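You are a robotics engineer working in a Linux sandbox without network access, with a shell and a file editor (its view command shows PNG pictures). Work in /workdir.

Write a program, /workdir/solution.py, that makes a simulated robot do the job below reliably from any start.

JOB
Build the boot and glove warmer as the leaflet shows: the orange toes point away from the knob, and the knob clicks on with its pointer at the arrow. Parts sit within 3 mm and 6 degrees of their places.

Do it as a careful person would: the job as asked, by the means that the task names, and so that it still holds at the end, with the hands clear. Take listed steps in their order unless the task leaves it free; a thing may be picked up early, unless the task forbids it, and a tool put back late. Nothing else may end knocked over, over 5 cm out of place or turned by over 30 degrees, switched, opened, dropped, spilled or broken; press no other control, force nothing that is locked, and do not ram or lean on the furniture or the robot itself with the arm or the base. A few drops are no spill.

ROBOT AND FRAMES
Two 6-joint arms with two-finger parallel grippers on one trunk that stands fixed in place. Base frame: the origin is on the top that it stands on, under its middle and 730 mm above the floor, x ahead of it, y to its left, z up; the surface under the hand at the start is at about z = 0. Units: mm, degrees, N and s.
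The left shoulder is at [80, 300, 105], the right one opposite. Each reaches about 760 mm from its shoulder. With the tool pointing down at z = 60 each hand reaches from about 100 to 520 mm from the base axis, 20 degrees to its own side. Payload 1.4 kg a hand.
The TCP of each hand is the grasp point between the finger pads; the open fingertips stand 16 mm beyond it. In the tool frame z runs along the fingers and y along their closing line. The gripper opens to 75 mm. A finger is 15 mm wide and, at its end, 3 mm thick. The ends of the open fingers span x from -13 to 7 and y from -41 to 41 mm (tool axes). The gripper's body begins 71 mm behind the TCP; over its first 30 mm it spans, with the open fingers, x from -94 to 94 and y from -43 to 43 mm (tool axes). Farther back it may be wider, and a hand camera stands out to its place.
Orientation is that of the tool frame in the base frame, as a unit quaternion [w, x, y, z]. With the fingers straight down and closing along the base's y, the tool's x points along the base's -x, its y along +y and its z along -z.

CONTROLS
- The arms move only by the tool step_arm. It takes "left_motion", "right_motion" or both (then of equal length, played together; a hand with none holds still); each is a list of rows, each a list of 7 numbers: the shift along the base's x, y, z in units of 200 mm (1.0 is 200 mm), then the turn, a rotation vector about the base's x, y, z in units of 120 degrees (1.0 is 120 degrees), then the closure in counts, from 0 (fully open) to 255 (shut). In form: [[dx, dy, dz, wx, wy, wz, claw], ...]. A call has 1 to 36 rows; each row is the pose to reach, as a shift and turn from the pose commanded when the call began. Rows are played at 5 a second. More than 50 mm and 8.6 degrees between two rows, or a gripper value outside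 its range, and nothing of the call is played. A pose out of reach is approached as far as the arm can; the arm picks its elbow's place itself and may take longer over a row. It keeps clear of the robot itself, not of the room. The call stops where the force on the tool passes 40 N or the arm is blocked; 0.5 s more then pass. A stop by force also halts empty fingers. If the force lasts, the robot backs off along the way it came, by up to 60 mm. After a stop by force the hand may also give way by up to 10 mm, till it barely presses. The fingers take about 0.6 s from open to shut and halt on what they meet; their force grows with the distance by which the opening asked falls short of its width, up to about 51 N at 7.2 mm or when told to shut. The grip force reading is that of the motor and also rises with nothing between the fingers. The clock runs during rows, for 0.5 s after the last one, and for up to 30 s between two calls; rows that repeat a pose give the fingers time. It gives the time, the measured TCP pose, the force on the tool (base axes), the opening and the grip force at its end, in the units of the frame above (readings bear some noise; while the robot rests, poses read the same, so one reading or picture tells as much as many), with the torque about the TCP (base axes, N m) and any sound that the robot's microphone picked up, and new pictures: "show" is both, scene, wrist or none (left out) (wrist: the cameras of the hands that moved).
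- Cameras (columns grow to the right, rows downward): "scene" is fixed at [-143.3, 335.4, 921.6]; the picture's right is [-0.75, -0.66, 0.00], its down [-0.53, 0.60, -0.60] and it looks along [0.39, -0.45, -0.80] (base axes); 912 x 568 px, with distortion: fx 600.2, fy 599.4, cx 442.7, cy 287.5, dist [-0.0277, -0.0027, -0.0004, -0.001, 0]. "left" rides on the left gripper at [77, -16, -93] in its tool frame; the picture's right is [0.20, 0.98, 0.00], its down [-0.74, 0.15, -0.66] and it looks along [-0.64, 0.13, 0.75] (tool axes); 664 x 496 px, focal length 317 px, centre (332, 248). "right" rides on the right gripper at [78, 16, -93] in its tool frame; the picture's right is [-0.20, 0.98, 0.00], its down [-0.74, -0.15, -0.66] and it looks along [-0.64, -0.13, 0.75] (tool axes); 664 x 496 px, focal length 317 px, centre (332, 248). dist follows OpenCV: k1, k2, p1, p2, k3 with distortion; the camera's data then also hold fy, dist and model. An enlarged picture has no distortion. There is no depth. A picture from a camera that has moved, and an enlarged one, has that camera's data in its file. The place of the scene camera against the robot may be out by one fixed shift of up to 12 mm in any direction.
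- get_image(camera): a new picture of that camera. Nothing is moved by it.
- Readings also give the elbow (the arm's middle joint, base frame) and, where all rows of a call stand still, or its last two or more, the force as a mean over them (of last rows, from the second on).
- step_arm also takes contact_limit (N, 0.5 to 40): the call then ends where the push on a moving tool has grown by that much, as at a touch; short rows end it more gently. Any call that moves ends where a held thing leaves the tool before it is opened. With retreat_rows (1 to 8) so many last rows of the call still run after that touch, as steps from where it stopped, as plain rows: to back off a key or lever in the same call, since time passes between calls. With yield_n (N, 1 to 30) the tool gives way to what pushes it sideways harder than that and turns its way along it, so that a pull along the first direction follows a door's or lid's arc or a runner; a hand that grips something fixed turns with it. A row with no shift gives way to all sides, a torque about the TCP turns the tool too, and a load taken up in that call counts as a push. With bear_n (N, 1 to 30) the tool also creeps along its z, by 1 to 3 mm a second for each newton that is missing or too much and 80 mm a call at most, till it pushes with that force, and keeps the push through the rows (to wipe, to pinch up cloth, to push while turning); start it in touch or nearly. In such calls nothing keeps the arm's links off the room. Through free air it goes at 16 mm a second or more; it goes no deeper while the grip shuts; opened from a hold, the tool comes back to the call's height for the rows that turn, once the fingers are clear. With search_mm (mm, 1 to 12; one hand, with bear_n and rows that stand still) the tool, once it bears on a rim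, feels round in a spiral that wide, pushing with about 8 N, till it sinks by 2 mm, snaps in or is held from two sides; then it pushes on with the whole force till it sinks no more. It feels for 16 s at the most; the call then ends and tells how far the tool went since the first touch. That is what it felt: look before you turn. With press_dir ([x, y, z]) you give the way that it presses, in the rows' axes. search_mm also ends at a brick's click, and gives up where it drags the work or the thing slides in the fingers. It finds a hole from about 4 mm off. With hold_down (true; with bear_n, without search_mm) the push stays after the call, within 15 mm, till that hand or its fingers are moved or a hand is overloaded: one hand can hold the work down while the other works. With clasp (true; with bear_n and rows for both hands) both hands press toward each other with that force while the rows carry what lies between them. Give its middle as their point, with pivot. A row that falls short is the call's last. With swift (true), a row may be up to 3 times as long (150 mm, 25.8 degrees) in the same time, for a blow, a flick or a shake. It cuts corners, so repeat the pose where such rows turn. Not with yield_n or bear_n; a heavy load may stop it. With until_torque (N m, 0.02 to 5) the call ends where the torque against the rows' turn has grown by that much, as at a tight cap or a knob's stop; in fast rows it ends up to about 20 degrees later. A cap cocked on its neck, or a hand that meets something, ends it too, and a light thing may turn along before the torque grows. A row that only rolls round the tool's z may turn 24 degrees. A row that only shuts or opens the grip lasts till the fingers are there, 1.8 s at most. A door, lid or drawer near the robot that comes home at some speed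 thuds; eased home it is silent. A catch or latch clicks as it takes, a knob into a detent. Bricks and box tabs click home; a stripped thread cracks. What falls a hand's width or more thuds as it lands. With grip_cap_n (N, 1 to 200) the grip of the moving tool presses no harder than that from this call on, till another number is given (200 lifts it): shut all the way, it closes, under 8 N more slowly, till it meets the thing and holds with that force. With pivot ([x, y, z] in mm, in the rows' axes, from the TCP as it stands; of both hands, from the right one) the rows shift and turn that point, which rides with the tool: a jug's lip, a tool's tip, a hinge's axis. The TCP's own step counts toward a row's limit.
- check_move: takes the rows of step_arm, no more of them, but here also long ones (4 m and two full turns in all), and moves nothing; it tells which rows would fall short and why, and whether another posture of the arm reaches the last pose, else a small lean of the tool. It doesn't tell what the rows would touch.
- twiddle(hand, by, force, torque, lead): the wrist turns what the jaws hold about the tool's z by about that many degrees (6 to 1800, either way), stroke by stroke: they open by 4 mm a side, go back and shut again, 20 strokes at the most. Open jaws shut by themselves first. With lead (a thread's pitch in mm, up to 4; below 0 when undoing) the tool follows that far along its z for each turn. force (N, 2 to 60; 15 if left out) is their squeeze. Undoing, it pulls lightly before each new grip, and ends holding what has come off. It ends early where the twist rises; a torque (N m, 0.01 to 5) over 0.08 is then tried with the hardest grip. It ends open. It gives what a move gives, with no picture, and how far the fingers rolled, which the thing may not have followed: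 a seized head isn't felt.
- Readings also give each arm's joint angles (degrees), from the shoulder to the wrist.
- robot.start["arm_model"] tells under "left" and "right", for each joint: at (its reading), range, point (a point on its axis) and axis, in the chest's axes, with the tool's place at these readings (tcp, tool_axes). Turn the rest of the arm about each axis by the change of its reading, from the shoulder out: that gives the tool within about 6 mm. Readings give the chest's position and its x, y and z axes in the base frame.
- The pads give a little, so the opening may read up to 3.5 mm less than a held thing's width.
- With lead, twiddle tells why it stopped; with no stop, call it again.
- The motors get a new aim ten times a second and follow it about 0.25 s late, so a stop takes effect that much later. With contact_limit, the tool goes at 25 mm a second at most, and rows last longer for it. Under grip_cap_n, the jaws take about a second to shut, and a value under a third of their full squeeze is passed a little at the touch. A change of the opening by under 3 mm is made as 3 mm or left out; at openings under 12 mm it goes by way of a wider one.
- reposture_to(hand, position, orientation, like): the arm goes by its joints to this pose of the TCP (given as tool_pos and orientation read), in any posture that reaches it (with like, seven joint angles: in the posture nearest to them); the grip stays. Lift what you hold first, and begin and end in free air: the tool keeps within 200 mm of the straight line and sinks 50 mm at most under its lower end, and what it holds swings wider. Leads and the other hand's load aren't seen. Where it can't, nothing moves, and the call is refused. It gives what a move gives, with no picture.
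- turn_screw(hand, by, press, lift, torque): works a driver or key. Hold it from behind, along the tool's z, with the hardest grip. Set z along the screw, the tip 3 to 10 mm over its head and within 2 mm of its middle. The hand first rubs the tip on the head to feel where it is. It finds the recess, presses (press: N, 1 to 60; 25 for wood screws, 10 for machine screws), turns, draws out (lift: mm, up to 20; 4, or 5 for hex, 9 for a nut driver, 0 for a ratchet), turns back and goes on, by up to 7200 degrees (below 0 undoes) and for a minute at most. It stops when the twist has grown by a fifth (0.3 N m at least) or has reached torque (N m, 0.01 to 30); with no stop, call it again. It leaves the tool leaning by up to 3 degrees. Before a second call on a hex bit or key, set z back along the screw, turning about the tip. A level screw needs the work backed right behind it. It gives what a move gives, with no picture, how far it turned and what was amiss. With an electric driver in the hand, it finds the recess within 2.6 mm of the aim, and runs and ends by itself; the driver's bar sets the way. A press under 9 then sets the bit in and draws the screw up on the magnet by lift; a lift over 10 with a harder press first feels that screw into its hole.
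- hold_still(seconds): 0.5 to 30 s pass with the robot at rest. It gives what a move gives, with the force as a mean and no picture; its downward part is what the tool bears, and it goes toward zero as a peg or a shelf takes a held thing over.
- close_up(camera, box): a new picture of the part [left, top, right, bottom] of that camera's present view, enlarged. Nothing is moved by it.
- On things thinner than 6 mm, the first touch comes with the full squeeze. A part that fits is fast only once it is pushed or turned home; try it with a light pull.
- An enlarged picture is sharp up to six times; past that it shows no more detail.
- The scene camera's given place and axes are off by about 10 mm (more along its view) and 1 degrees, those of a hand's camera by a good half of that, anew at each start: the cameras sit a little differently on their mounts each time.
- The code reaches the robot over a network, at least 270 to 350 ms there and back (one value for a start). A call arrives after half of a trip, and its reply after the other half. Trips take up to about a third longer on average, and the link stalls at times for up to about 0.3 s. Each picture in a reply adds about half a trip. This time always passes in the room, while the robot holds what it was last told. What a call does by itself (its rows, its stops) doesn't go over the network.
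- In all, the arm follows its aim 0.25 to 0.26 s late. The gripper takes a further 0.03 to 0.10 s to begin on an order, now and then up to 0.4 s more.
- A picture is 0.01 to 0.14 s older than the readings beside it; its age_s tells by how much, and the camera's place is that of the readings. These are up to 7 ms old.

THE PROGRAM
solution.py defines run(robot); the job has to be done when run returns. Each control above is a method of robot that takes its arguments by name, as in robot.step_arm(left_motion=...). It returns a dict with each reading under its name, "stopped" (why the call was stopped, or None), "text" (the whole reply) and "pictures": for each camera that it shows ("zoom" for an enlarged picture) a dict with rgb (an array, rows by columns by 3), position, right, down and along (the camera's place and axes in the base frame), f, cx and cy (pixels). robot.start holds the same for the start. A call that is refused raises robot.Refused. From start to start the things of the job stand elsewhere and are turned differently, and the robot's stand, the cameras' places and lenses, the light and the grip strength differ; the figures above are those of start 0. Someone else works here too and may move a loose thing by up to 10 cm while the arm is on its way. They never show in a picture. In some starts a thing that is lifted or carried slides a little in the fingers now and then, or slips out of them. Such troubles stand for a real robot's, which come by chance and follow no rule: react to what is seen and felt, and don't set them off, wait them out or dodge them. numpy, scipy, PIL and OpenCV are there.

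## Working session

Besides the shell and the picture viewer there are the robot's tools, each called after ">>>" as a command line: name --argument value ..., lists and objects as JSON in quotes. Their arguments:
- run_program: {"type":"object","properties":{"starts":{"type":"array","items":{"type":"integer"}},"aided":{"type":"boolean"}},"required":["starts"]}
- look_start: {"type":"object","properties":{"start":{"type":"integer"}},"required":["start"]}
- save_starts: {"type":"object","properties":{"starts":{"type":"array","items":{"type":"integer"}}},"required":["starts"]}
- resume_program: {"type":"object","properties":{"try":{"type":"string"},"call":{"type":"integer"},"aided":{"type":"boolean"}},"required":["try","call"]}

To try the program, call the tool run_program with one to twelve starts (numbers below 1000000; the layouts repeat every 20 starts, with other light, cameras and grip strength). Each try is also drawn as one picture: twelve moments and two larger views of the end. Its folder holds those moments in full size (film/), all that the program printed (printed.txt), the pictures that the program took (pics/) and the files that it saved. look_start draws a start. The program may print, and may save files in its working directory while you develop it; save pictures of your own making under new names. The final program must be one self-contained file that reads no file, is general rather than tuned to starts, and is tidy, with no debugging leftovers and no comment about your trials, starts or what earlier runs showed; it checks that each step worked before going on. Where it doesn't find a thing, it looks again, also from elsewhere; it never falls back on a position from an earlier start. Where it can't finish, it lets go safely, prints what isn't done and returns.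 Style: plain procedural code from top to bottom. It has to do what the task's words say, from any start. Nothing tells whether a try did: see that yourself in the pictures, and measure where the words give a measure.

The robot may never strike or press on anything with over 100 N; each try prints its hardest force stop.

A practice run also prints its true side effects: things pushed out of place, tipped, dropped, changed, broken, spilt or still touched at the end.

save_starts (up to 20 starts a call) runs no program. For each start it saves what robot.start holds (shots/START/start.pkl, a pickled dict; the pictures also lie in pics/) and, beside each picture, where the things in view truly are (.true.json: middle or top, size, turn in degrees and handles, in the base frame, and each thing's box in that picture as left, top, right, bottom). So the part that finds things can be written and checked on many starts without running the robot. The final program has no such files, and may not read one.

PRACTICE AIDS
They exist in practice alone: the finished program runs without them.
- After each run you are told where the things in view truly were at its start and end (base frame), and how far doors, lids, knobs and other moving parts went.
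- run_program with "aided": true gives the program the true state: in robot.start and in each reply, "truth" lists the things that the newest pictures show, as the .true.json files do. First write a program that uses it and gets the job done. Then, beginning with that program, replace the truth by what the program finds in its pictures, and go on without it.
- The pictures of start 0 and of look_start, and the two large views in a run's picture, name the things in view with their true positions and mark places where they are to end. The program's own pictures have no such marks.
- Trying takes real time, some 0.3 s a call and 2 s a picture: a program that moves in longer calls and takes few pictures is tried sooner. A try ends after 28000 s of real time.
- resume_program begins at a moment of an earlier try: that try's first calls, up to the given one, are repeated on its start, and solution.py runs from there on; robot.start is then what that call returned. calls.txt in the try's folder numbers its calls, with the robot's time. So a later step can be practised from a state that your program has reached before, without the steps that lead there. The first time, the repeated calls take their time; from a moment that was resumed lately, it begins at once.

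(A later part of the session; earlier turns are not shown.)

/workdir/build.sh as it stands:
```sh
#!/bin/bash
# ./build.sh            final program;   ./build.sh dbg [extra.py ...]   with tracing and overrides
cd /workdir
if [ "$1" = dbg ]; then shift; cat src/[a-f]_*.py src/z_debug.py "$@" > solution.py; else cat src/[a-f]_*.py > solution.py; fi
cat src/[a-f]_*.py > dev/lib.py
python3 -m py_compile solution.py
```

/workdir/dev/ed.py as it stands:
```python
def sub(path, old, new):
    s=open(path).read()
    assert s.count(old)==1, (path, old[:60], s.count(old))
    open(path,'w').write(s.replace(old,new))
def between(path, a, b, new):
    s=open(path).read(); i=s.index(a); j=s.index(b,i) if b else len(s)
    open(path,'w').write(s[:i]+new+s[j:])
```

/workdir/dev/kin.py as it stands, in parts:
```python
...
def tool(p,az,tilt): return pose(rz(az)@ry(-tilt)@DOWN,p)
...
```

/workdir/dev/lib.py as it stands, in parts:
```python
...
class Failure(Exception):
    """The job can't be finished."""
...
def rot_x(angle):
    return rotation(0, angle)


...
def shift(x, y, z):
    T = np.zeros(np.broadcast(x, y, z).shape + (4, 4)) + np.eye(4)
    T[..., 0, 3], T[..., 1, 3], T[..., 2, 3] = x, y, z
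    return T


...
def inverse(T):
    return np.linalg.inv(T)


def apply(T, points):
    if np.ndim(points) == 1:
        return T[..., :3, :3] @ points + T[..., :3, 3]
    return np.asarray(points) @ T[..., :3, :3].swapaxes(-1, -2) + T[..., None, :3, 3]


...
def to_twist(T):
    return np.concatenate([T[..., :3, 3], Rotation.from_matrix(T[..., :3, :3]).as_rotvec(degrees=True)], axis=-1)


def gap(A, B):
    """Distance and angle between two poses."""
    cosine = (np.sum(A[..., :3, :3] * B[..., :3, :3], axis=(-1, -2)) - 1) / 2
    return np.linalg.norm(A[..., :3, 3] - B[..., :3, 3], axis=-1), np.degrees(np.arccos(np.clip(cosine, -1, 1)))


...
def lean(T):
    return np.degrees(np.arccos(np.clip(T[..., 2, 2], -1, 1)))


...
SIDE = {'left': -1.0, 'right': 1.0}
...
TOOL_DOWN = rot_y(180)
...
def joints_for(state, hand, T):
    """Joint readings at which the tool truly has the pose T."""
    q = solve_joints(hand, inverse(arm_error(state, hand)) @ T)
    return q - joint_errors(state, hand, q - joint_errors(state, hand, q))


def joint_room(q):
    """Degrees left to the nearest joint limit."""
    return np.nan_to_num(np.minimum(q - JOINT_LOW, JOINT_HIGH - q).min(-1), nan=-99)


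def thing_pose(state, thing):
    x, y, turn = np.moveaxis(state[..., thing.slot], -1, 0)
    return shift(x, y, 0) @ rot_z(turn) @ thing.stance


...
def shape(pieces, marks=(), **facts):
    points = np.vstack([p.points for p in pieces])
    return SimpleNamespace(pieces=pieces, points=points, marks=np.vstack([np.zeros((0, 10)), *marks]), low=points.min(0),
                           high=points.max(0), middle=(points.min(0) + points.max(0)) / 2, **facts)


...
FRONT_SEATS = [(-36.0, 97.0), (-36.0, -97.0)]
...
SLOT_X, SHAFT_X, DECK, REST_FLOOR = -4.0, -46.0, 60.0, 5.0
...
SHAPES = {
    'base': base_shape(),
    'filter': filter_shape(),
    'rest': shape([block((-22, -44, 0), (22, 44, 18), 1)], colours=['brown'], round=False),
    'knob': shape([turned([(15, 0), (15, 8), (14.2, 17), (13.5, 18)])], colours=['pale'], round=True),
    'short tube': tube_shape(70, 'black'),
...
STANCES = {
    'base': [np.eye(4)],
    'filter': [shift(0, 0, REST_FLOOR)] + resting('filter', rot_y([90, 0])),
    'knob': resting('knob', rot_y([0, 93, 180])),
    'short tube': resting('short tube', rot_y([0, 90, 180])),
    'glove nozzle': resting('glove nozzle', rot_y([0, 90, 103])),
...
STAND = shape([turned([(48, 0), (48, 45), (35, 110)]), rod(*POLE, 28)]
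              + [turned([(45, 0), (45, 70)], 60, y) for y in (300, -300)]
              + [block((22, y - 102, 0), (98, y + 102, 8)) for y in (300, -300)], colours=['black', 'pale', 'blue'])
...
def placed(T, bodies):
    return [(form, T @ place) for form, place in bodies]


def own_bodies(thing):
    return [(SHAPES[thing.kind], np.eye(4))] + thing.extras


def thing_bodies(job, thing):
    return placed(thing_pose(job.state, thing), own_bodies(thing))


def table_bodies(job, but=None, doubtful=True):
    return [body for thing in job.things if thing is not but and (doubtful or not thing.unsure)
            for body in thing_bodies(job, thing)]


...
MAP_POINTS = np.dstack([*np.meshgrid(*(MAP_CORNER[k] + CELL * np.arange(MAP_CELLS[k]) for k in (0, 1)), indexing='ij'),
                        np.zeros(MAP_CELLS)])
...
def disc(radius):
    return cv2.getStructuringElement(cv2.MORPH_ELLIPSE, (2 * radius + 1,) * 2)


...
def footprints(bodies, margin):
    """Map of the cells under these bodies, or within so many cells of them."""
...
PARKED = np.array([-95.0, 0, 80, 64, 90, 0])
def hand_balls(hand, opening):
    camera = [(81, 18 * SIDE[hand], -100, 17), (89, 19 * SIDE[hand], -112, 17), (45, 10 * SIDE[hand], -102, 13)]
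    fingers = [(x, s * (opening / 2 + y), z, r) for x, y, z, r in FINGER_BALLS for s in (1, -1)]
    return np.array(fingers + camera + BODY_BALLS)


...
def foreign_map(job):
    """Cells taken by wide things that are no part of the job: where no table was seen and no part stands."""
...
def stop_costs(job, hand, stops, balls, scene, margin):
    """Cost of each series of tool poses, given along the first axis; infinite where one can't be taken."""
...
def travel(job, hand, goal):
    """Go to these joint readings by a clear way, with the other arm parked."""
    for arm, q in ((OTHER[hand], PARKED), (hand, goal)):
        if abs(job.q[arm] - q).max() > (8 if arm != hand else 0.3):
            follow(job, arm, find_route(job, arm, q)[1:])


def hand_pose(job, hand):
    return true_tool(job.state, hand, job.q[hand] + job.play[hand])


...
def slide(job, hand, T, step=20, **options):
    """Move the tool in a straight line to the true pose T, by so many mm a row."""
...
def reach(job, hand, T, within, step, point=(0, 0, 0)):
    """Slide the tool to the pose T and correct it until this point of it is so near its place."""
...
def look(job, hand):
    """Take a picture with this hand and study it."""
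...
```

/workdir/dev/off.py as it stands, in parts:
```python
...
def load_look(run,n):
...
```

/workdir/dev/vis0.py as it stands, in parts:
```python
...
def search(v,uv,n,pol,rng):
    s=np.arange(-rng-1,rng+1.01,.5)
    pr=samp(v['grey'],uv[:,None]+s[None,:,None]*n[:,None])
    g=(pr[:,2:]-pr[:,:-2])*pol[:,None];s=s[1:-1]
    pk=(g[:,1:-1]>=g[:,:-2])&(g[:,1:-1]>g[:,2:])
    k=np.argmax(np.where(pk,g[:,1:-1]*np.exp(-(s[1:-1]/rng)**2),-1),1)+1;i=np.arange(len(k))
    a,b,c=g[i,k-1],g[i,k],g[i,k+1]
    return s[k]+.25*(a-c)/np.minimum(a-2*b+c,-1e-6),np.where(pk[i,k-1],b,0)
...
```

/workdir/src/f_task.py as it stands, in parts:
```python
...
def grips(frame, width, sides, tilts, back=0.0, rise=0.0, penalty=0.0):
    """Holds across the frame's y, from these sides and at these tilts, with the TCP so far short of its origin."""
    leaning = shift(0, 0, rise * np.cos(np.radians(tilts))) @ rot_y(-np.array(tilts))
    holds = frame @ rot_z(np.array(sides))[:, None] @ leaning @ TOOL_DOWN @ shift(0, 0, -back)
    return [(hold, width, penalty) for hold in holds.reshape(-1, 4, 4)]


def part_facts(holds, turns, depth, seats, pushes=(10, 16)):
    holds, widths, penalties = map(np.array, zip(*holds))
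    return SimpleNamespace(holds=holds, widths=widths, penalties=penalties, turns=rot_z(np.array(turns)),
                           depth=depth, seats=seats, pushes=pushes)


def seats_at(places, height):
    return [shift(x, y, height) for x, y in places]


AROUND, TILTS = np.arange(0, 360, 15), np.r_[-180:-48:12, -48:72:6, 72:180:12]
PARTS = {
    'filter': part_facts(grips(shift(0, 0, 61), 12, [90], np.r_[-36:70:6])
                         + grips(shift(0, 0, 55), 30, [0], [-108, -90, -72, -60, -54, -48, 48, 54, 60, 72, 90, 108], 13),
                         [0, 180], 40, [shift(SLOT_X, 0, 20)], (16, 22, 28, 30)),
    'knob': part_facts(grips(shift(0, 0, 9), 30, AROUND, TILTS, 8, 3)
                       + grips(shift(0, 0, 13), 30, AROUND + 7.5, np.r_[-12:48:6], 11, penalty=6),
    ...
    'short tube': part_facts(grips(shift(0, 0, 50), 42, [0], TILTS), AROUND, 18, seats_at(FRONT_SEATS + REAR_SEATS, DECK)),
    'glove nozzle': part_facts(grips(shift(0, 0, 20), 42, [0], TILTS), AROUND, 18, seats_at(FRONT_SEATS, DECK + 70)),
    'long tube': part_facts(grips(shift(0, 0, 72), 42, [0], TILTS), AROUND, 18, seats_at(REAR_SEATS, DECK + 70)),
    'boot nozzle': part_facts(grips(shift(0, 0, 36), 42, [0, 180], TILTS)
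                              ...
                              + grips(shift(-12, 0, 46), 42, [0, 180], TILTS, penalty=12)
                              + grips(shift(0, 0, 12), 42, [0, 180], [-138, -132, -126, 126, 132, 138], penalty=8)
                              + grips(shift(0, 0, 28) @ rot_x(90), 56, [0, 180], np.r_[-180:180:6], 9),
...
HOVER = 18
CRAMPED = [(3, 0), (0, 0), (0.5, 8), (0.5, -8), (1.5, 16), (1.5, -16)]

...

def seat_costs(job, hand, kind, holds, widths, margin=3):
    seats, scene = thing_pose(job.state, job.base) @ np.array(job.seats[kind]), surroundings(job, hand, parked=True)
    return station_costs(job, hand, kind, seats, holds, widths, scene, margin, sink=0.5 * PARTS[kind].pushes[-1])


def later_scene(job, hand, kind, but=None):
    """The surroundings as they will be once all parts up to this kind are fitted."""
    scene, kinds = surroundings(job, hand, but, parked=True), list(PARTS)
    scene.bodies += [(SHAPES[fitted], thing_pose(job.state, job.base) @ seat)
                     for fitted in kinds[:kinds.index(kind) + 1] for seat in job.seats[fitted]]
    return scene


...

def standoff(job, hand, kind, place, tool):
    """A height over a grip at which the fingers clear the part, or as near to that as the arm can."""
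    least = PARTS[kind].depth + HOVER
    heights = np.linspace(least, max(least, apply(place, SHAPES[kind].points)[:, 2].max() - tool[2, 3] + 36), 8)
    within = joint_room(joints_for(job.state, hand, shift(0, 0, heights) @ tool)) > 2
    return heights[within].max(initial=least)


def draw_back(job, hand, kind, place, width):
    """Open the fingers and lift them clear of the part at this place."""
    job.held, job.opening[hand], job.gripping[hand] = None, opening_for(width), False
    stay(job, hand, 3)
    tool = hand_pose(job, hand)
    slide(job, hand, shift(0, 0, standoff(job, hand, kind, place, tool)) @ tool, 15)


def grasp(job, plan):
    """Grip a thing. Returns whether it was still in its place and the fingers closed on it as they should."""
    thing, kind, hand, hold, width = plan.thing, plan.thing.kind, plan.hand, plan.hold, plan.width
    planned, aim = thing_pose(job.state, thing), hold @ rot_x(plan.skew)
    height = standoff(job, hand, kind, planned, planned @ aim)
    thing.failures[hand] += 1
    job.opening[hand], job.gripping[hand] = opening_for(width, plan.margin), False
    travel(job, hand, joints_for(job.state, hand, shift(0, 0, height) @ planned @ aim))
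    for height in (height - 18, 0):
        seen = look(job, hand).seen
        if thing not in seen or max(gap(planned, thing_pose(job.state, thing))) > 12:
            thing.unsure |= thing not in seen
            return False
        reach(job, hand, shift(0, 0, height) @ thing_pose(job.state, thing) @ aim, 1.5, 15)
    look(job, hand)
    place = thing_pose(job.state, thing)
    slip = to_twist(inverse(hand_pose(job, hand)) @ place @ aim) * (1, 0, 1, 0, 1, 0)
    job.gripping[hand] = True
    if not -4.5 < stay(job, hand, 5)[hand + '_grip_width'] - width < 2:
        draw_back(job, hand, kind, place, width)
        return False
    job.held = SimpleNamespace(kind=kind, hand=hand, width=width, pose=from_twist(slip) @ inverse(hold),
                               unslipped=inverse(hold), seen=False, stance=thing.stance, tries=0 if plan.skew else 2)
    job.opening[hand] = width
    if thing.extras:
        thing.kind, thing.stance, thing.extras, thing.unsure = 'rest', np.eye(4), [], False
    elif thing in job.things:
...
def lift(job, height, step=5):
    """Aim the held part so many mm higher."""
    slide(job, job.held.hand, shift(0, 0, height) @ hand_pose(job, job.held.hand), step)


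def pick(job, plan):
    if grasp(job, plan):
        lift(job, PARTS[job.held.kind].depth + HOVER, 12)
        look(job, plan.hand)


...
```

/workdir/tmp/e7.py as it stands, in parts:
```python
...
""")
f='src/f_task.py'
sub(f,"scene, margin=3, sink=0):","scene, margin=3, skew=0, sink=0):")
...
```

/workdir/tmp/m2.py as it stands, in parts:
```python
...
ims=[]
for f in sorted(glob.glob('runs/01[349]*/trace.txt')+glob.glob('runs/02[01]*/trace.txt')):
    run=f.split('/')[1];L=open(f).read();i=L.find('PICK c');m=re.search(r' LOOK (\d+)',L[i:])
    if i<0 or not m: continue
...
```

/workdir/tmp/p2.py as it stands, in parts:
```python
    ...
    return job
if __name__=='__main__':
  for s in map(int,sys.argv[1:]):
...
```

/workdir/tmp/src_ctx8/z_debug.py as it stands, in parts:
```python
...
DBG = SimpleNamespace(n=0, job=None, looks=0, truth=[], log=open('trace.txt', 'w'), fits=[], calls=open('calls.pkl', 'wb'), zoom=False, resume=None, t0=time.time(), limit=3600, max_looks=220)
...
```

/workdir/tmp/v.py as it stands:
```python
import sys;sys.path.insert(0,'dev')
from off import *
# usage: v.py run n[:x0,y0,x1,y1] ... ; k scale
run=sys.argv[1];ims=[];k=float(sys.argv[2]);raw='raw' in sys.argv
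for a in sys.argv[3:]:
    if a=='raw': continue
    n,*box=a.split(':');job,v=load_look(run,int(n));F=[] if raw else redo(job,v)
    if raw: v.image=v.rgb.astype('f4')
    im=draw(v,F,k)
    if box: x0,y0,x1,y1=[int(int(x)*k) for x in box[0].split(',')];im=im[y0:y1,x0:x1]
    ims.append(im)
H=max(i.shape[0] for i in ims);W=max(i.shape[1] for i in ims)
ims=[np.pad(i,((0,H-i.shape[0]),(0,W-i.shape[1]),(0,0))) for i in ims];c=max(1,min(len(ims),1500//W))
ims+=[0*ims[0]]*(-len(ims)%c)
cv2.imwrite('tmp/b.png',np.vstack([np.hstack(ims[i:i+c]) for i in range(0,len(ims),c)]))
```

View /workdir/tmp/b.png

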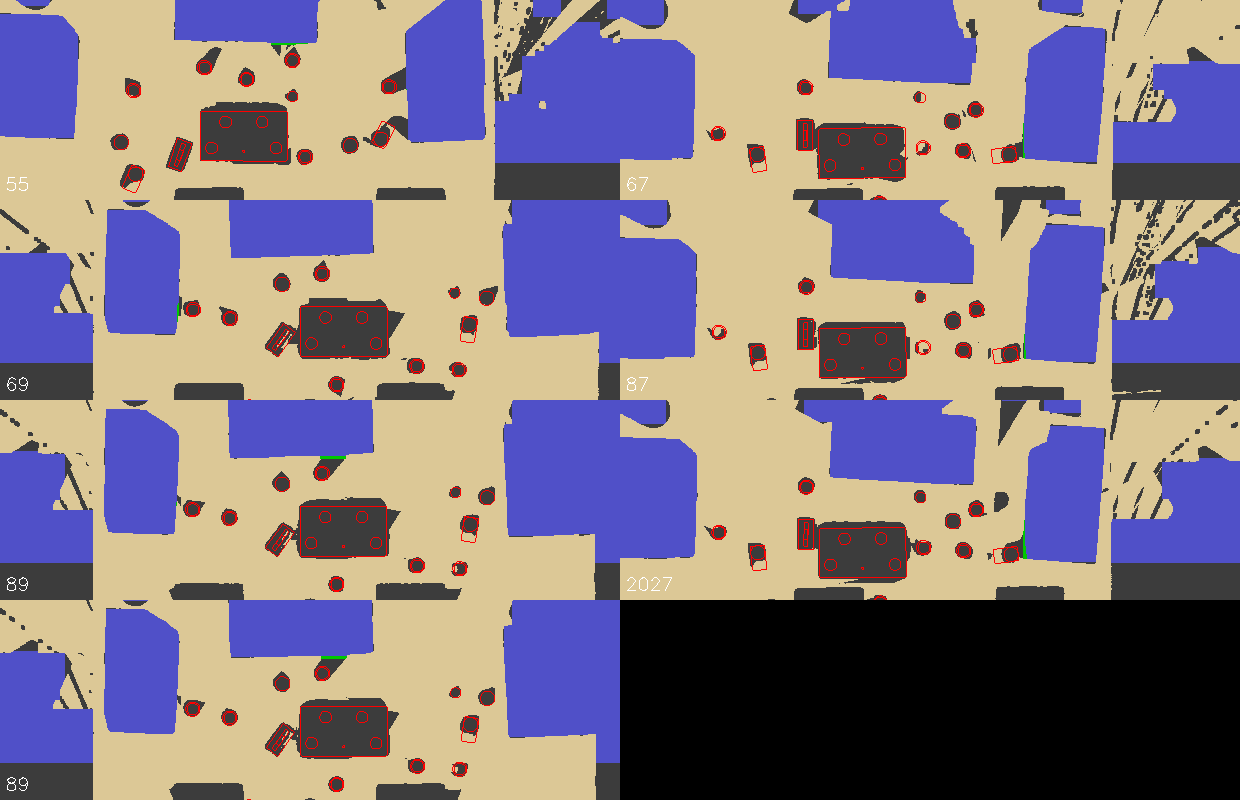

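```bash
cd /workdir && python3 - <<'E'
import sys;sys.path.insert(0,'dev')
from ed import *
f='src/f_task.py'
between(f,'CRAMPED =','def seat_costs','''CRAMPED = [(3, 0), (0, 0)] + [(margin, side * skew) for margin, skew in ((0, 8), (0, 16), (0, 27), (-12, 27)) for side in (1, -1)]


def opening_for(width, margin=3, skew=0):
    return min(width + 10 + 4 * max(margin, 0) + 0.35 * abs(skew), 75)


def approach(tool, height, skew=0):
    """The tool's pose so high over a grip. With a skew it leans sideways by so many degrees and comes from that side."""
    return shift(0, 0, height) @ tool @ shift(0, np.add(height, 18) * np.tan(np.radians(skew)), 0) @ rot_x(skew)


def station_costs(job, hand, kind, places, holds, widths, scene, margin=3, skew=0, sink=0):
    """For each place of a part and each hold, the cost of working there and the best pose of the tool.

    With a margin below zero, a finger may have to wedge the part away from its neighbour by so many mm.
    To push, the arm must be free to sink by so many mm.
    """
    part = PARTS[kind]
    tools = np.array(places)[:, None, None] @ part.turns[:, None] @ holds
    costs = np.full(tools.shape[:3], np.inf)
    for width in set(widths):
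        chosen = (abs(tools[..., 2, 1]) < 0.14) & (tools[..., 2, 2] < -0.3) & (widths == width)
        wedged = tools[chosen] @ shift(0, np.sign(skew) * max(-margin, 0), 0)
        stops = approach(wedged, [[0], [part.depth + HOVER]], skew)
        balls = hand_balls(hand, opening_for(width, margin, skew))
        costs[chosen] = stop_costs(job, hand, stops, balls, scene, max(margin, 0))
        if sink or margin < 0:
            empty = SimpleNamespace(bodies=[], fields=[], other_q=scene.other_q)
            deepest = stop_costs(job, hand, approach(tools[chosen], [[-sink]], skew), balls, empty, 0)
            costs[chosen] += np.minimum(deepest / 2, 12 if sink else np.inf)
    costs += 0.02 * lean(tools @ TOOL_DOWN) + (25 if sink else 5) * np.maximum(tools[..., 2, 0], 0)
    return costs.min(1), np.take_along_axis(tools, costs.argmin(1)[:, None, :, None, None], 1)[:, 0]


''')
between(f,'def grasp','    job.gripping[hand] = True\n','''def grasp(job, plan):
    """Grip a thing. Returns whether it was still in its place and the fingers closed on it as they should."""
    thing, kind, hand, hold, width = plan.thing, plan.thing.kind, plan.hand, plan.hold, plan.width
    planned = thing_pose(job.state, thing)
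    height = standoff(job, hand, kind, planned, planned @ hold, plan.skew)
    thing.failures[hand] += 1
    job.opening[hand], job.gripping[hand] = opening_for(width, plan.margin, plan.skew), False
    travel(job, hand, joints_for(job.state, hand, approach(planned @ hold, height, plan.skew)))
    for height in (height - 18, 0):
        seen = look(job, hand).seen
        if thing not in seen or max(gap(planned, thing_pose(job.state, thing))) > 12:
            thing.unsure |= thing not in seen
            return False
        reach(job, hand, approach(thing_pose(job.state, thing) @ hold, height, plan.skew), 1.5 + 0.06 * abs(plan.skew), 15)
    look(job, hand)
    place = thing_pose(job.state, thing)
    slip = to_twist(inverse(hand_pose(job, hand)) @ place @ hold @ rot_x(plan.skew)) * (1, 0, 1, 0, 1, 0)
''')
between(f,'def standoff','def draw_back','''def standoff(job, hand, kind, place, tool, skew=0):
    """A height over a grip at which the fingers clear the part, or as near to that as the arm can."""
    least, clear = PARTS[kind].depth + HOVER, apply(place, SHAPES[kind].points)[:, 2].max() - tool[2, 3] + 36
    heights = np.linspace(least, max(least, clear + 0.4 * abs(skew)), 8)
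    within = joint_room(joints_for(job.state, hand, approach(tool, heights, skew))) > 2
    return heights[within].max(initial=least)


''')
sub(f,'''        lift(job, PARTS[job.held.kind].depth + HOVER, 12)
        look(job, plan.hand)''','''        upright = hand_pose(job, plan.hand) @ inverse(approach(np.eye(4), 0, plan.skew))
        slide(job, plan.hand, approach(upright, PARTS[job.held.kind].depth + HOVER, plan.skew), 12)
        look(job, plan.hand)''')
sub(f,'''    'glove nozzle': part_facts(grips(shift(0, 0, 20), 42, [0], TILTS), AROUND, 18, seats_at(FRONT_SEATS, DECK + 70)),
''','''    'glove nozzle': part_facts(grips(shift(0, 0, 20), 42, [0], TILTS) + grips(shift(0, 0, 20), 42, [0], TILTS, 12, penalty=14),
                               AROUND, 18, seats_at(FRONT_SEATS, DECK + 70)),
''')
sub(f,'''                              + grips(shift(0, 0, 12), 42''','''                              + [hold for x in (-12, 15, 42) for hold in
                                 grips(shift(x, 0, 47), 42, [0, 180], TILTS[1::2], 11, penalty=24)]
                              + grips(shift(0, 0, 12), 42''')
E
./build.sh dbg
cat > tmp/p11.py <<'E'
# MC: mover (slide till contact) or drops; how often is there no pick.  p11.py mode n kinds
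import sys;sys.path.insert(0,'tmp')
from p2 import *
import collections,re
rng=np.random.default_rng(0);mode,N=sys.argv[1],int(sys.argv[2]);order=list(PARTS)
def recorded():
    J={}
    for f in sorted(glob.glob('runs/01[1349]*/trace.txt')+glob.glob('runs/02[01]*/trace.txt')):
        run=f.split('/')[1];L=open(f).read();i=L.find('PICK c');m=re.search(r' LOOK (\d+)',L[i:])
        if i>=0 and m: J[int(run.split('start')[1])%20]=(run,int(m.group(1)))
    for s in sorted(J):
        job,v=load_look(*J[s]);job.q={h:PARKED for h in SIDE};job.refused={h:np.zeros((0,6)) for h in SIDE};job.random=np.random.default_rng(0);job.clearings=0
        job.seats={k:list(p.seats) for k,p in PARTS.items()}
        for t in job.things: t.failures=dict(left=0,right=0);t.checked=False
        yield s,job
def level(job,th):
    part=PARTS[th.kind];sc={h:later_scene(job,h,order[max(0,order.index(th.kind)-1)],th) for h in SIDE}
    for m,k in CRAMPED:
        if min(station_costs(job,h,th.kind,[thing_pose(job.state,th)],part.holds,part.widths,sc[h],m,k)[0].min() for h in SIDE)<np.inf: return (m,abs(k))
if __name__=='__main__':
 tot=collections.defaultdict(collections.Counter);bad=[]
 for s,job in recorded():
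  allthings=list(job.things);solid=cv2.erode(foreign_map(job).astype('u1'),disc(1))>0;job.bare|=footprints([b for t in allthings if t.kind in PARTS for b in thing_bodies(job,t)],4)
  for kind in [k for k in PARTS if k[0] in sys.argv[3]]:
    for n in range(N):
        th=rng.choice([t for t in allthings if t.kind==kind]);x0=job.state[th.slot].copy();st0,ex0=th.stance,th.extras
        job.things=[t for t in allthings if t.kind not in order[1:order.index(kind)]]
        block=footprints(table_bodies(job,th)+[(STAND,np.eye(4))],0)|solid|(MAP_POINTS[...,0]<-60)
        hit=lambda:(cv2.erode(footprints(placed(thing_pose(job.state,th),own_bodies(th)),0).astype('u1'),disc(1))*block).any()
        a=rng.uniform(0,6.283);d=np.array([np.cos(a),np.sin(a),0]);r=rng.uniform(55,100)
        if mode=='drop':
            th.stance=STANCES[kind][rng.integers(1,len(STANCES[kind]))];th.extras=[]
            while 1:
                u=rng.random();job.state[th.slot]=u*x0+(1-u)*job.state[job.base.slot]+rng.normal(size=3)*(40,40,900)
                if not hit(): break
            r=rng.exponential(80)
        for k in range(int(r/3)):
            job.state[th.slot]+=3*d
            if hit(): job.state[th.slot]-=3*d;break
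        lev=level(job,th);tot[kind][lev]+=1
        if lev is None: bad.append('%d %s %s st%.1f b%s'%(s,kind[:2],job.state[th.slot].astype(int),th.stance[2,2],(job.state[th.slot]-job.state[job.base.slot])[:2].astype(int)))
        job.state[th.slot]=x0;th.stance,th.extras=st0,ex0
  job.things=allthings
 print('; '.join(bad[:40]))
 for k,v in tot.items(): print(k,dict(v))
E
(OMP_NUM_THREADS=1 timeout 560 python3 tmp/p11.py drop 4 fksglb > tmp/o2.txt 2>&1 &) ; time OMP_NUM_THREADS=1 timeout 560 python3 tmp/p11.py move 8 kgb; sleep 20; cat tmp/o2.txt
```

```text
4 kn [531 105  53] st1.0 b[269  56]; 6 gl [ 118 -335    0] st1.0 b[-132 -134]; 8 kn [  95 -415  340] st1.0 b[-171 -216]; 12 kn [ 113 -341  426] st1.0 b[-138 -140]; 14 kn [ 130 -312 1054] st1.0 b[-113 -409]; 19 gl [344  68   0] st1.0 b[95 68]
knob {(3, 0): 135, (0, 0): 13, (0, 8): 7, None: 4, (0, 16): 1}
glove nozzle {(3, 0): 153, None: 2, (0, 16): 1, (0, 0): 3, (0, 8): 1}
boot nozzle {(3, 0): 143, (0, 27): 3, (0, 0): 7, (0, 8): 2, (0, 16): 3, (-12, 27): 2}
0 sh [ 358 -157 -459] st0.0 b[100  45]; 1 kn [ 272 -250 2103] st-0.1 b[  19 -147]; 2 fi [ 132  341 -603] st1.0 b[-120   42]; 2 fi [ 137  337 -161] st0.0 b[-115   38]; 2 fi [ 81 438 914] st0.0 b[-171  139]; 3 sh [ 312 -380 -112] st0.0 b[104 -27]; 3 gl [  75  -15 1004] st-0.2 b[-133  337]; 4 fi [135 356 652] st1.0 b[-126  307]; 4 fi [136 253 472] st0.0 b[-125  204]; 4 kn [ 392  163 -783] st-0.1 b[130 114]; 4 sh [  271   272 -1675] st0.0 b[  9 223]; 5 kn [ 113 -239 -323] st-1.0 b[-141 -238]; 5 kn [ 329 -143 -556] st-0.1 b[  74 -142]; 5 sh [368 133 616] st0.0 b[113 135]; 5 lo [ 352  -74 1708] st0.0 b[ 97 -73]; 6 sh [ 126   27 -704] st0.0 b[-125  228]; 7 kn [ 386  -70 -966] st-1.0 b[ 184 -272]; 8 kn [ 178 -313 -218] st-1.0 b[ -89 -114]; 8 kn [ 102 -416  772] st-1.0 b[-165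 -216]; 9 fi [243  62 -33] st0.0 b[-23 163]; 9 kn [ 615 -196 1219] st-1.0 b[348 -95]; 9 lo [ 446 -111  430] st0.0 b[180 -10]; 9 lo [ 422  -63 1110] st0.0 b[156  37]; 9 bo [ 371 -104 -811] st0.0 b[104  -2]; 10 kn [ 253   51 -681] st-0.1 b[   4 -150]; 11 kn [ 179 -495 2208] st-0.1 b[ -28 -145]; 11 sh [ 338 -277   46] st0.0 b[130  71]; 11 bo [  39 -156  397] st0.0 b[-168  192]; 11 bo [  -8 -412 1218] st0.0 b[-217  -62]; 12 fi [  142  -134 -1730] st0.0 b[-109   66]; 12 kn [ 161 -260 -202] st-1.0 b[-89 -59]; 12 kn [ 115 -346 1362] st-0.1 b[-135 -145]; 12 kn [ 157 -315  220] st-0.1 b[ -94 -114]; 13 kn [ 298 -321 -143] st-0.1 b[  45 -217]; 13 kn [ 251 -267 -573] st-0.1 b[  -1 -163]; 13 sh [ 428 -206 1089] st0.0 b[ 175 -102]; 14 gl [137 400 -85] st0.0 b[-106  303]; 14 lo [ 222  -58 -355] st0.0 b[ -22 -155]; 15 kn [  357   182 -1613] st-1.0 b[105 -16]; 15 kn [  518   217 -1923] st-1.0 b[266  18]
filter {(3, 0): 58, None: 8, (0, 8): 4, (0, 0): 7, (-12, 27): 1, (0, 16): 1, (0, 27): 1}
knob {(0, 0): 7, (3, 0): 46, None: 22, (0, 8): 3, (-12, 27): 1, (0, 16): 1}
short tube {(3, 0): 63, None: 10, (0, 27): 1, (0, 0): 4, (0, 8): 1, (0, 16): 1}
glove nozzle {(3, 0): 67, None: 2, (0, 0): 4, (0, 8): 1, (0, 27): 3, (0, 16): 1, (-12, 27): 2}
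long tube {(3, 0): 66, (0, 8): 2, (0, 0): 5, (0, 16): 2, None: 5}
boot nozzle {(3, 0): 63, (0, 0): 7, (0, 16): 1, None: 3, (0, 8): 3, (-12, 27): 2, (0, 27): 1}
real	1m7.425s
user	1m6.598s
sys	0m0.519s
```

```bash
cd /workdir && cat > tmp/r1.py <<'E'
import os
_s = int(os.getcwd().split('start')[1].split('_')[0])
DBG.resume = {2029: '/workdir/runs/021_start2029/look120.pkl', 89: '/workdir/runs/021_start89/look015.pkl'}.get(_s)
if _s == 89:
    _pick = pick
    def pick(job, plan):
        if plan.thing.kind == 'filter': raise Failure('enough')
        _pick(job, plan)
E
./build.sh dbg tmp/r1.py; (OMP_NUM_THREADS=1 nohup python3 tmp/p2.py 0 1 2 3 4 5 6 7 8 9 10 11 12 13 14 15 16 17 18 19 > tmp/o3.txt 2>&1 &)
```

```text
(no output)
```

>>> resume_program --try "021_start89" --call 38 --aided true

```text
start 89: the program ran to its end; ended at 208 s after 39 calls; force stops 0; side effects: none; picture: runs/023_start89/film.png
truly, at the start (base frame, mm): short tube middle [294.0, 239.0, 44.0], turned -127.0 degrees; short tube middle [319.0, 350.0, 44.0], turned 145.0 degrees; short tube middle [152.0, -318.0, 44.0], turned 53.0 degrees; short tube middle [95.0, -80.0, 44.0], turned -131.0 degrees; long tube middle [428.0, -36.0, 59.0], turned -179.0 degrees; boot nozzle middle [10.0, 180.0, 28.0], turned 68.0 degrees; glove nozzle middle [396.0, 84.0, 32.0], turned -164.0 degrees; long tube middle [142.0, -445.0, 59.0], turned 135.0 degrees; boot nozzle middle [260.0, -474.0, 28.0], turned 82.0 degrees; glove nozzle middle [354.0, -526.0, 32.0], turned 106.0 degrees; air filter middle [229.0, 89.0, 36.0], turned -35.0 degrees; timer knob middle [369.0, -432.0, 9.0], turned 42.0 degrees; work glove box middle [400.0, 495.0, 40.0], turned -92.0 degrees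; warmer base middle [255.0, -100.0, 39.0], turned -90.0 degrees; filter rest middle [229.0, 89.0, 9.0], turned -35.0 degrees; leaflet middle [578.0, 25.0, 133.0], turned -88.0 degrees
truly, at the end (base frame, mm): short tube middle [294.0, 239.0, 44.0], turned -127.0 degrees; short tube middle [319.0, 350.0, 44.0], turned 145.0 degrees; short tube middle [152.0, -318.0, 44.0], turned 53.0 degrees; short tube middle [95.0, -80.0, 44.0], turned -131.0 degrees; long tube middle [428.0, -36.0, 59.0], turned -179.0 degrees; boot nozzle middle [8.0, 175.0, 28.0], turned 77.0 degrees; glove nozzle middle [396.0, 84.0, 32.0], turned -164.0 degrees; long tube middle [142.0, -445.0, 59.0], turned 135.0 degrees; glove nozzle middle [354.0, -526.0, 32.0], turned 106.0 degrees; air filter middle [229.0, 89.0, 36.0], turned -35.0 degrees; timer knob middle [369.0, -432.0, 9.0], turned 42.0 degrees; snow boot box middle [400.0, -695.0, 60.0], turned -88.0 degrees
filter: the right arm was held up on its way
Stopped: enough
Not fitted: 1 x filter, 1 x knob, 4 x short tube, 2 x glove nozzle, 2 x long tube, 2 x boot nozzle
done 0 calls 77 looks 9 real 67 s cpu 8
```

>>> resume_program --try "021_start2029" --call 434 --aided true

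```text
start 2029: the program ran to its end; ended at 1266 s after 171 calls; force stops 0; side effects: none; picture: runs/024_start2029/film.png
truly, at the start (base frame, mm): short tube middle [294.0, 239.0, 44.0], turned -127.0 degrees; short tube middle [319.0, 350.0, 44.0], turned 145.0 degrees; short tube middle [152.0, -318.0, 44.0], turned 53.0 degrees; short tube middle [95.0, -80.0, 44.0], turned -131.0 degrees; long tube middle [428.0, -36.0, 59.0], turned -179.0 degrees; boot nozzle middle [10.0, 180.0, 28.0], turned 68.0 degrees; glove nozzle middle [396.0, 84.0, 32.0], turned -164.0 degrees; long tube middle [142.0, -445.0, 59.0], turned 135.0 degrees; boot nozzle middle [260.0, -474.0, 28.0], turned 82.0 degrees; glove nozzle middle [354.0, -526.0, 32.0], turned 106.0 degrees; air filter middle [229.0, 89.0, 36.0], turned -35.0 degrees; timer knob middle [369.0, -432.0, 9.0], turned 42.0 degrees; work glove box middle [400.0, 495.0, 40.0], turned -92.0 degrees; warmer base middle [255.0, -100.0, 39.0], turned -90.0 degrees; filter rest middle [229.0, 89.0, 9.0], turned -35.0 degrees; leaflet middle [578.0, 25.0, 133.0], turned -88.0 degrees
truly, at the end (base frame, mm): short tube middle [220.0, -3.0, 104.0], turned -171.0 degrees; short tube middle [219.0, -197.0, 104.0], turned 10.0 degrees; short tube middle [297.0, -44.0, 104.0], turned -83.0 degrees; short tube middle [297.0, -154.0, 104.0], turned -176.0 degrees; long tube middle [297.0, -44.0, 189.0], turned -120.0 degrees; boot nozzle middle [312.0, -154.0, 258.0], turned -90.0 degrees; glove nozzle middle [220.0, -3.0, 162.0], turned 165.0 degrees; long tube middle [297.0, -154.0, 189.0], turned 165.0 degrees; boot nozzle middle [312.0, -44.0, 258.0], turned -90.0 degrees; glove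 nozzle middle [219.0, -197.0, 162.0], turned -179.0 degrees; air filter middle [252.0, -100.0, 52.0], turned -90.0 degrees; timer knob middle [209.0, -100.0, 69.0], turned -90.0 degrees; snow boot box middle [405.0, -720.0, 60.0], turned -88.0 degrees
boot nozzle: the right arm was held up on its way
boot nozzle: the right arm was held up on its way
The warmer is built.
done 12 calls 605 looks 46 real 624 s cpu 178
```

```bash
cd /workdir && grep -v "^   base" runs/023_start89/trace.txt | cut -c1-150 | head -48;  python3 tmp/odd.py 024 | cut -c1-1500
```

```text
  c39 t121.8 r n1 [ 431.8 -420.4  203.4]  F [-1.3 -0.1 -1.1] w 74.9   
 LOOK 1 0.1s seen ['kn'] shares 0.79/31 play [ 0.06 -0.01 -0.01 -0.01 -0.08  0.03] unsure []
CHOOSE_PICK c39 boot nozzle
  (1.1s)
PICK c39 boot nozzle right at [ 34 175 158] tilt 12 $57 TIGHT16
  c40 t126.5 r n10 [318.  -83.2 286. ]  F [ 1.3 -0.1 -3. ] w 57.9   
  c41 t130.3 r n14 [-12.1 171.9 101.7]  F [ 0.4 -3.2 -0.9] w 57.9   
  c42 t131.4 r n1 [-12.1 172.2 102.6]  F [ 0.5 -2.1 -0.3] w 57.9   
 LOOK 2 0.2s seen ['bo'] shares 0.99/175 play [ 0.1   0.06  0.04  0.02 -0.13  0.07] unsure []
  c43 t133.0 r n2 [-11.5 177.1  81.3]  F [-0.4  0.4  1.1] w 57.9   
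  c44 t134.1 r n1 [-11.7 177.   81.5]  F [-0.3 -0.4  0.5] w 57.9   
 LOOK 3 0.2s seen ['bo'] shares 0.98/180 play [ 0.16  0.03  0.03  0.02 -0.15  0.07] unsure []
  c45 t136.0 r n3 [ -6.5 184.9  55.2]  F [-0.1  0.3  1.4] w 57.9   right hand out of reach, approached as far as the arm can: row 3 (row 3: the arm wo
  c46 t137.2 r n1 [ -6.6 184.4  53.2]  F [-0.8  0.3  0.1] w 57.9   right hand out of reach, approached as far as the arm can: row 1 (row 1: the arm wo
  c47 t138.3 r n1 [ -6.6 184.4  53.2]  F [-0.5  0.1 -1.5] w 57.9   right hand out of reach, approached as far as the arm can: row 1 (row 1: the arm wo
  c48 t139.4 r n1 [ -6.6 184.4  53.2]  F [ 0.1 -0.8 -0.8] w 57.9   right hand out of reach, approached as far as the arm can: row 1 (row 1: the arm wo
  c49 t140.6 r n1 [ -6.6 184.4  53.2]  F [-0.4  0.1  1.5] w 57.9   right hand out of reach, approached as far as the arm can: row 1 (row 1: the arm wo
TROUBLE c49 the right arm was held up on its way
CHOOSE_PICK c49 boot nozzle
  (1.2s)
PICK c49 boot nozzle left at [ 35 175 158] tilt 18 $64 TIGHT16
  c50 t143.2 r n2 [ -3.8 184.9  99.3]  F [ 0.  -1.7 -0.1] w 57.9   
  c51 t144.5 r n2 [ -6.  186.2 172.7]  F [-0.2  6.   2.6] w 57.9   
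  c52 t149.7 r n21 [ 374.4 -313.   268.8]  F [1.3 1.2 1.4] w 57.9   
  c53 t154.0 r n17 [  16.7 -675.3  257. ]  F [ 0.7  3.4 -3.4] w 57.9   
  c54 t159.1 l n21 [291.1 260.2 252.5]  F [0.9 0.7 3.1] w 57.9   
  c55 t164.2 l n20 [-10.4 175.2 208.5]  F [-0.8  0.5  1.4] w 57.9   
  c56 t166.3 l n6 [ -8.2 173.6  86.4]  F [-1.2 -0.9  2.2] w 57.9   
  c57 t167.4 l n1 [ -9.6 174.   86.7]  F [-0.2  0.6 -0.3] w 57.9   
 LOOK 4 0.2s seen ['bo'] shares 0.99/164 play [ 0.01 -0.01 -0.    0.04 -0.04  0.02] unsure []
  c58 t169.0 l n2 [ -7.9 181.3  69.6]  F [ 0.6 -1.1  0.4] w 57.9   
  c59 t170.1 l n1 [ -7.9 181.3  69.7]  F [-0.4 -1.1  0.9] w 57.9   
 LOOK 5 0.2s seen ['bo'] shares 0.99/164 play [-0.    0.    0.01  0.02 -0.01  0.01] unsure []
  c60 t171.7 l n2 [ -6.2 185.7  47.4]  F [0.3 0.  1.3] w 57.9   
  c61 t172.9 l n1 [ -6.  185.4  47.3]  F [ 1.  -0.4 -0.2] w 57.9   
 LOOK 6 0.2s seen ['bo'] shares 0.96/174 play [ 0.    0.    0.02 -0.01 -0.01  0.  ] unsure []
  c62 t175.3 l n5 [ -6.8 186.1  46.6]  F [ 0.6 -0.2  0.5] w 45.1   
  c63 t177.0 l n3 [ -6.7 186.   46.7]  F [-0.1 -0.1 -0.2] w 64.0   
  c64 t178.6 l n3 [ -6.4 187.2  83.5]  F [ 1.4 -0.5 -2.2] w 64.0   
CHOOSE_PICK c64 boot nozzle
  (1.2s)
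PICK c64 boot nozzle left at [ 35 175 158] tilt 24 $70 TIGHT16
  c65 t181.5 l n1 [ -9.1 175.7  83.8]  F [0.1 0.7 0.4] w 58.2   
  c66 t182.6 l n1 [ -9.1 175.7  83.8]  F [-1.   0.5 -0.5] w 58.2   
 LOOK 7 0.3s seen ['bo'] shares 0.57/92 1.00/160 play [ 0.01 -0.   -0.    0.01 -0.02 -0.01] unsure []
  c67 t184.3 l n2 [ -8.9 175.9  66.1]  F [-0.5 -2.3  0.6] w 58.2   
  c68 t185.4 l n1 [ -8.5 176.4  65.3]  F [-0.8  0.1  0.2] w 58.2   
 LOOK 8 0.2s seen ['bo'] shares 1.00/165 play [-0.01 -0.01 -0.01  0.   -0.   -0.  ] unsure []
start2029 | PICK c435 boot right at [ 324 -565 524] tilt -12 $40 TIGHT27 STANCE 0.6 w42 ; rePICK c445 boot right at [ 348 -568 526] tilt -12 $53 TIGHT27 STANCE 0.6 w42 ; rePICK c457 boot right at [ 350 -568 525] tilt -6 $58 TIGHT27 STANCE 0.6 w42 ; look*1 ; rePICK c462 boot right at [ 399 -582 181] tilt -18 $49 TIGHT27 STANCE 0.6 w42 ; TROUBLE c472 the right arm was held up on its way ; PICK c472 boot right at [ 398 -583 181] tilt -12 $55 TIGHT27 STANCE 0.6 w42 ; TROUBLE c473 the right arm was held up on its way ; PICK c473 boot right at [ 398 -583 181] tilt -36 $63 TIGHT27 STANCE 0.6 w42 ; rePICK c476 boot right at [ 402 -565 195] tilt -60 $61 TIGHT27 STANCE 0.6 w42 ; rePICK c488 boot right at [ 402 -565 195] tilt -42 $53 TIGHT16 STANCE 0.6 w42 ; look*1 ; rePICK c494 boot right at [ 398 -548 136] tilt 90 $107 TIGHT8 STANCE 0.0 w56 ; PICK c521 boot right at [223 292 250] tilt 90 $61 STANCE 0.0 w56 ; PICK c544 boot left at [379 167 263] tilt -42 $33 STANCE 0.0 w42 | done 12 calls 605 looks 46 real 624 s cp
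```

```bash
cd /workdir && grep -v "^   base" runs/023_start89/trace.txt | cut -c1-150 | sed -n 49,62p;  grep -v "^   base" runs/024_start2029/trace.txt | cut -c1-130 | sed -n 3,66p
```

```text
  c69 t187.1 l n2 [ -6.8 181.3  47.8]  F [ 0.2 -0.7  0.2] w 58.2   
  c70 t188.2 l n1 [ -6.7 181.3  47.9]  F [-0.3 -0.6  0.5] w 58.2   
 LOOK 9 0.2s seen ['bo'] shares 0.96/165 play [-0.02  0.    0.01 -0.02  0.07 -0.02] unsure []
  c71 t190.6 l n5 [ -6.8 181.5  47.2]  F [0.2 1.3 0.7] w 45.4   
  c72 t192.3 l n3 [ -6.7 181.4  47.2]  F [-0.2  0.8 -0.2] w 64.6   
  c73 t193.8 l n3 [ -6.2 181.7  81.8]  F [-0.7 -1.  -1.9] w 64.6   
CHOOSE_PICK c73 filter
  (0.1s)
  c74 t196.4 l n7 [ -7.1 182.5 201.4]  F [-1.   0.4 -0.5] w 64.6   
  c75 t201.3 l n20 [286.3 277.  251.9]  F [-1.8 -2.  -3.6] w 64.6   
  c76 t206.3 l n20 [ 30.9 671.6 249. ]  F [ 0.2 -3.5 -4.1] w 64.6   
  c77 t207.6 r n1 [  16.9 -676.5  256. ]  F [-0.2  1.4 -1.1] w 57.9   
done 0 calls 77 looks 9 real 67 s cpu 8
CHOOSE_PICK c435 boot nozzle
  (12.4s)
PICK c435 boot nozzle right at [ 324 -565  524] tilt -12 $40 TIGHT27 STANCE 0.6 w42
  c436 t815.9 r n15 [ 340.5 -521.4  163.1]  F [ 4.2 -0.3  2.1] w 62.1   
  c437 t817.2 r n2 [ 339.4 -523.1  115.2]  F [1.3 0.5 1.2] w 62.1   
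  c438 t818.2 r n1 [ 339.3 -523.2  115.2]  F [ 0.5  0.1 -0.3] w 62.1   
 LOOK 2 0.2s seen ['bo'] shares 1.00/145 play [ 0.07  0.01 -0.01 -0.07 -0.09  0.05] unsure []
  c439 t819.8 r n2 [ 335.  -531.    92.9]  F [ 1.9 -0.1  0.4] w 62.1   
  c440 t820.8 r n1 [ 335.1 -530.9   92.9]  F [-0.2  0.1  0. ] w 62.1   
 LOOK 3 0.2s seen ['bo'] shares 0.95/174 play [ 0.07  0.    0.   -0.05 -0.1   0.06] unsure []
  c441 t823.4 r n5 [ 330.4 -557.6   39.9]  F [0.5 0.1 1.5] w 61.2   
  c442 t824.5 r n1 [ 330.4 -557.1   38.5]  F [0.  0.2 0.1] w 61.2   
 LOOK 4 0.2s seen ['bo'] shares 0.33/63 0.95/177 play [-0.06  0.02  0.04  0.04 -0.    0.06] unsure []
  c443 t826.9 r n5 [ 332.6 -555.    41.1]  F [-0.4  2.   4.1] w 44.4   
  c444 t828.5 r n3 [ 329.2 -556.9   36.8]  F [-0.3  0.7  0.9] w 64.4   
  c445 t830.3 r n5 [ 329.8 -557.3   97.4]  F [-0.6  0.1 -1.8] w 64.4   
CHOOSE_PICK c445 boot nozzle
  (12.3s)
PICK c445 boot nozzle right at [ 348 -568  526] tilt -12 $53 TIGHT27 STANCE 0.6 w42
  c446 t844.0 r n2 [ 358.6 -525.9  113.7]  F [0.4 0.4 0.5] w 61.2   
  c447 t845.0 r n1 [ 359.4 -525.5  113.4]  F [-0.6 -0.2 -0.2] w 61.2   
 LOOK 5 0.2s seen ['bo'] shares 0.80/132 play [-0.11 -0.04  0.05  0.26  0.16 -0.09] unsure []
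  c448 t846.5 r n2 [ 360.6 -532.7   96. ]  F [-1.1  0.5  1.1] w 61.2   
  c449 t847.6 r n1 [ 360.6 -532.6   96.1]  F [ 0.5 -0.1  0.7] w 61.2   
 LOOK 6 0.2s seen ['bo'] shares 0.74/132 play [-0.02 -0.03  0.04  0.15  0.06 -0.05] unsure []
  c450 t849.8 r n5 [ 363.9 -562.    48.4]  F [1.1 0.1 1.9] w 61.2   
  c451 t851.0 r n1 [ 352.  -560.5   33.1]  F [-2.4  2.6  2.1] w 61.5   
  c452 t852.0 r n1 [ 350.2 -558.5   32.9]  F [ 3.5 -0.9 -0.2] w 61.2   
  c453 t853.0 r n1 [ 355.3 -559.9   39.1]  F [-1.4 -0.3 -0.5] w 61.2   
  c454 t854.1 r n1 [ 355.2 -559.8   39.1]  F [ 1.2 -0.5 -0.4] w 61.2   
 LOOK 7 0.2s seen [] shares 0.29/55 0.66/124 play [0. 0. 0. 0. 0. 0.] unsure []
  c455 t856.9 r n5 [ 357.2 -554.4   40.5]  F [-0.7  1.3  1.2] w 0.0   
  c456 t858.7 r n3 [ 355.7 -558.5   39.6]  F [-1.3  0.3 -0.2] w 63.8   
  c457 t860.5 r n5 [ 356.  -560.    99.2]  F [-0.5  0.3 -1.2] w 63.8   
CHOOSE_PICK c457 boot nozzle
  (11.6s)
PICK c457 boot nozzle right at [ 350 -568  525] tilt -6 $58 TIGHT27 STANCE 0.6 w42
  c458 t873.2 r n1 [ 365.  -526.2  114.6]  F [ 1.2 -1.2 -1.4] w 60.6   
  c459 t874.2 r n1 [ 364.9 -526.3  114.4]  F [ 0.8 -0.9  0.4] w 60.6   
 LOOK 8 0.2s seen [] shares 0.27/36 0.28/38 play [0. 0. 0. 0. 0. 0.] unsure []
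LOOK_AT c459 [ 350.3 -568.7   21.7] missing {'boot nozzle': 1}
  c460 t876.4 r n4 [ 364.7 -525.5  230.9]  F [-0.4 -0.2 -1.7] w 74.8   
  c461 t880.2 r n15 [ 410.3 -526.5  215.7]  F [-1.6 -0.6 -0.6] w 74.8   
  c462 t881.3 r n1 [ 410.4 -525.9  215.2]  F [-1.   0.6 -0.8] w 74.8   
 LOOK 9 1.4s seen [] shares 0.16/29 0.28/51 0.96/176 0.44/78 0.96/176 0.44/78 0.96/176 play [ 0.   -0.01 -0.01 -0.02  0.    0.01] 
CHOOSE_PICK c462 boot nozzle
  (11.2s)
PICK c462 boot nozzle right at [ 399 -582  181] tilt -18 $49 TIGHT27 STANCE 0.6 w42
  c463 t897.6 r n13 [ 401.  -537.1  160.9]  F [1.5 0.  0.7] w 61.8   
  c464 t898.8 r n2 [ 400.5 -537.   116.6]  F [-1.9  1.5  1.4] w 61.8   
  c465 t899.9 r n1 [ 400.8 -536.5  116.7]  F [0.3 0.3 1.6] w 61.8   
 LOOK 10 0.2s seen ['bo'] shares 0.98/148 play [ 0.04 -0.   -0.01 -0.04 -0.06  0.03] unsure []
  c466 t901.5 r n2 [ 400.2 -546.1   92.4]  F [0.6 0.6 1.2] w 61.8   
  c467 t902.5 r n1 [ 400.2 -546.    92.5]  F [-0.6 -0.2  1.1] w 61.8   
 LOOK 11 0.1s seen ['bo'] shares 0.98/185 play [ 0.04  0.01 -0.   -0.04 -0.07  0.04] unsure []
  c468 t904.6 r n5 [ 412.3 -570.2   53.9]  F [0.2 4.4 5.2] w 61.8   
  c469 t906.4 r n2 [ 414.8 -574.3   53.1]  F [-2.7  7.2  8.5] w 61.2   
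  c470 t907.6 r n2 [ 415.5 -576.4   51.9]  F [-0.8  6.4 11.4] w 61.5   
  c471 t909.0 r n2 [ 414.7 -577.2   51.3]  F [-3.4 10.2 14.3] w 61.5   
  c472 t910.2 r n2 [ 414.2 -580.4   50.2]  F [-0.5  7.9 16.5] w 61.8   
TROUBLE c472 the right arm was held up on its way
CHOOSE_PICK c472 boot nozzle
  (13.2s)
PICK c472 boot nozzle right at [ 398 -583  181] tilt -12 $55 TIGHT27 STANCE 0.6 w42
```

```bash
cd /workdir && python3 tmp/v.py 024_start2029 0.75 2 3 4 5 7 8 raw
```

```text
(no output)
```

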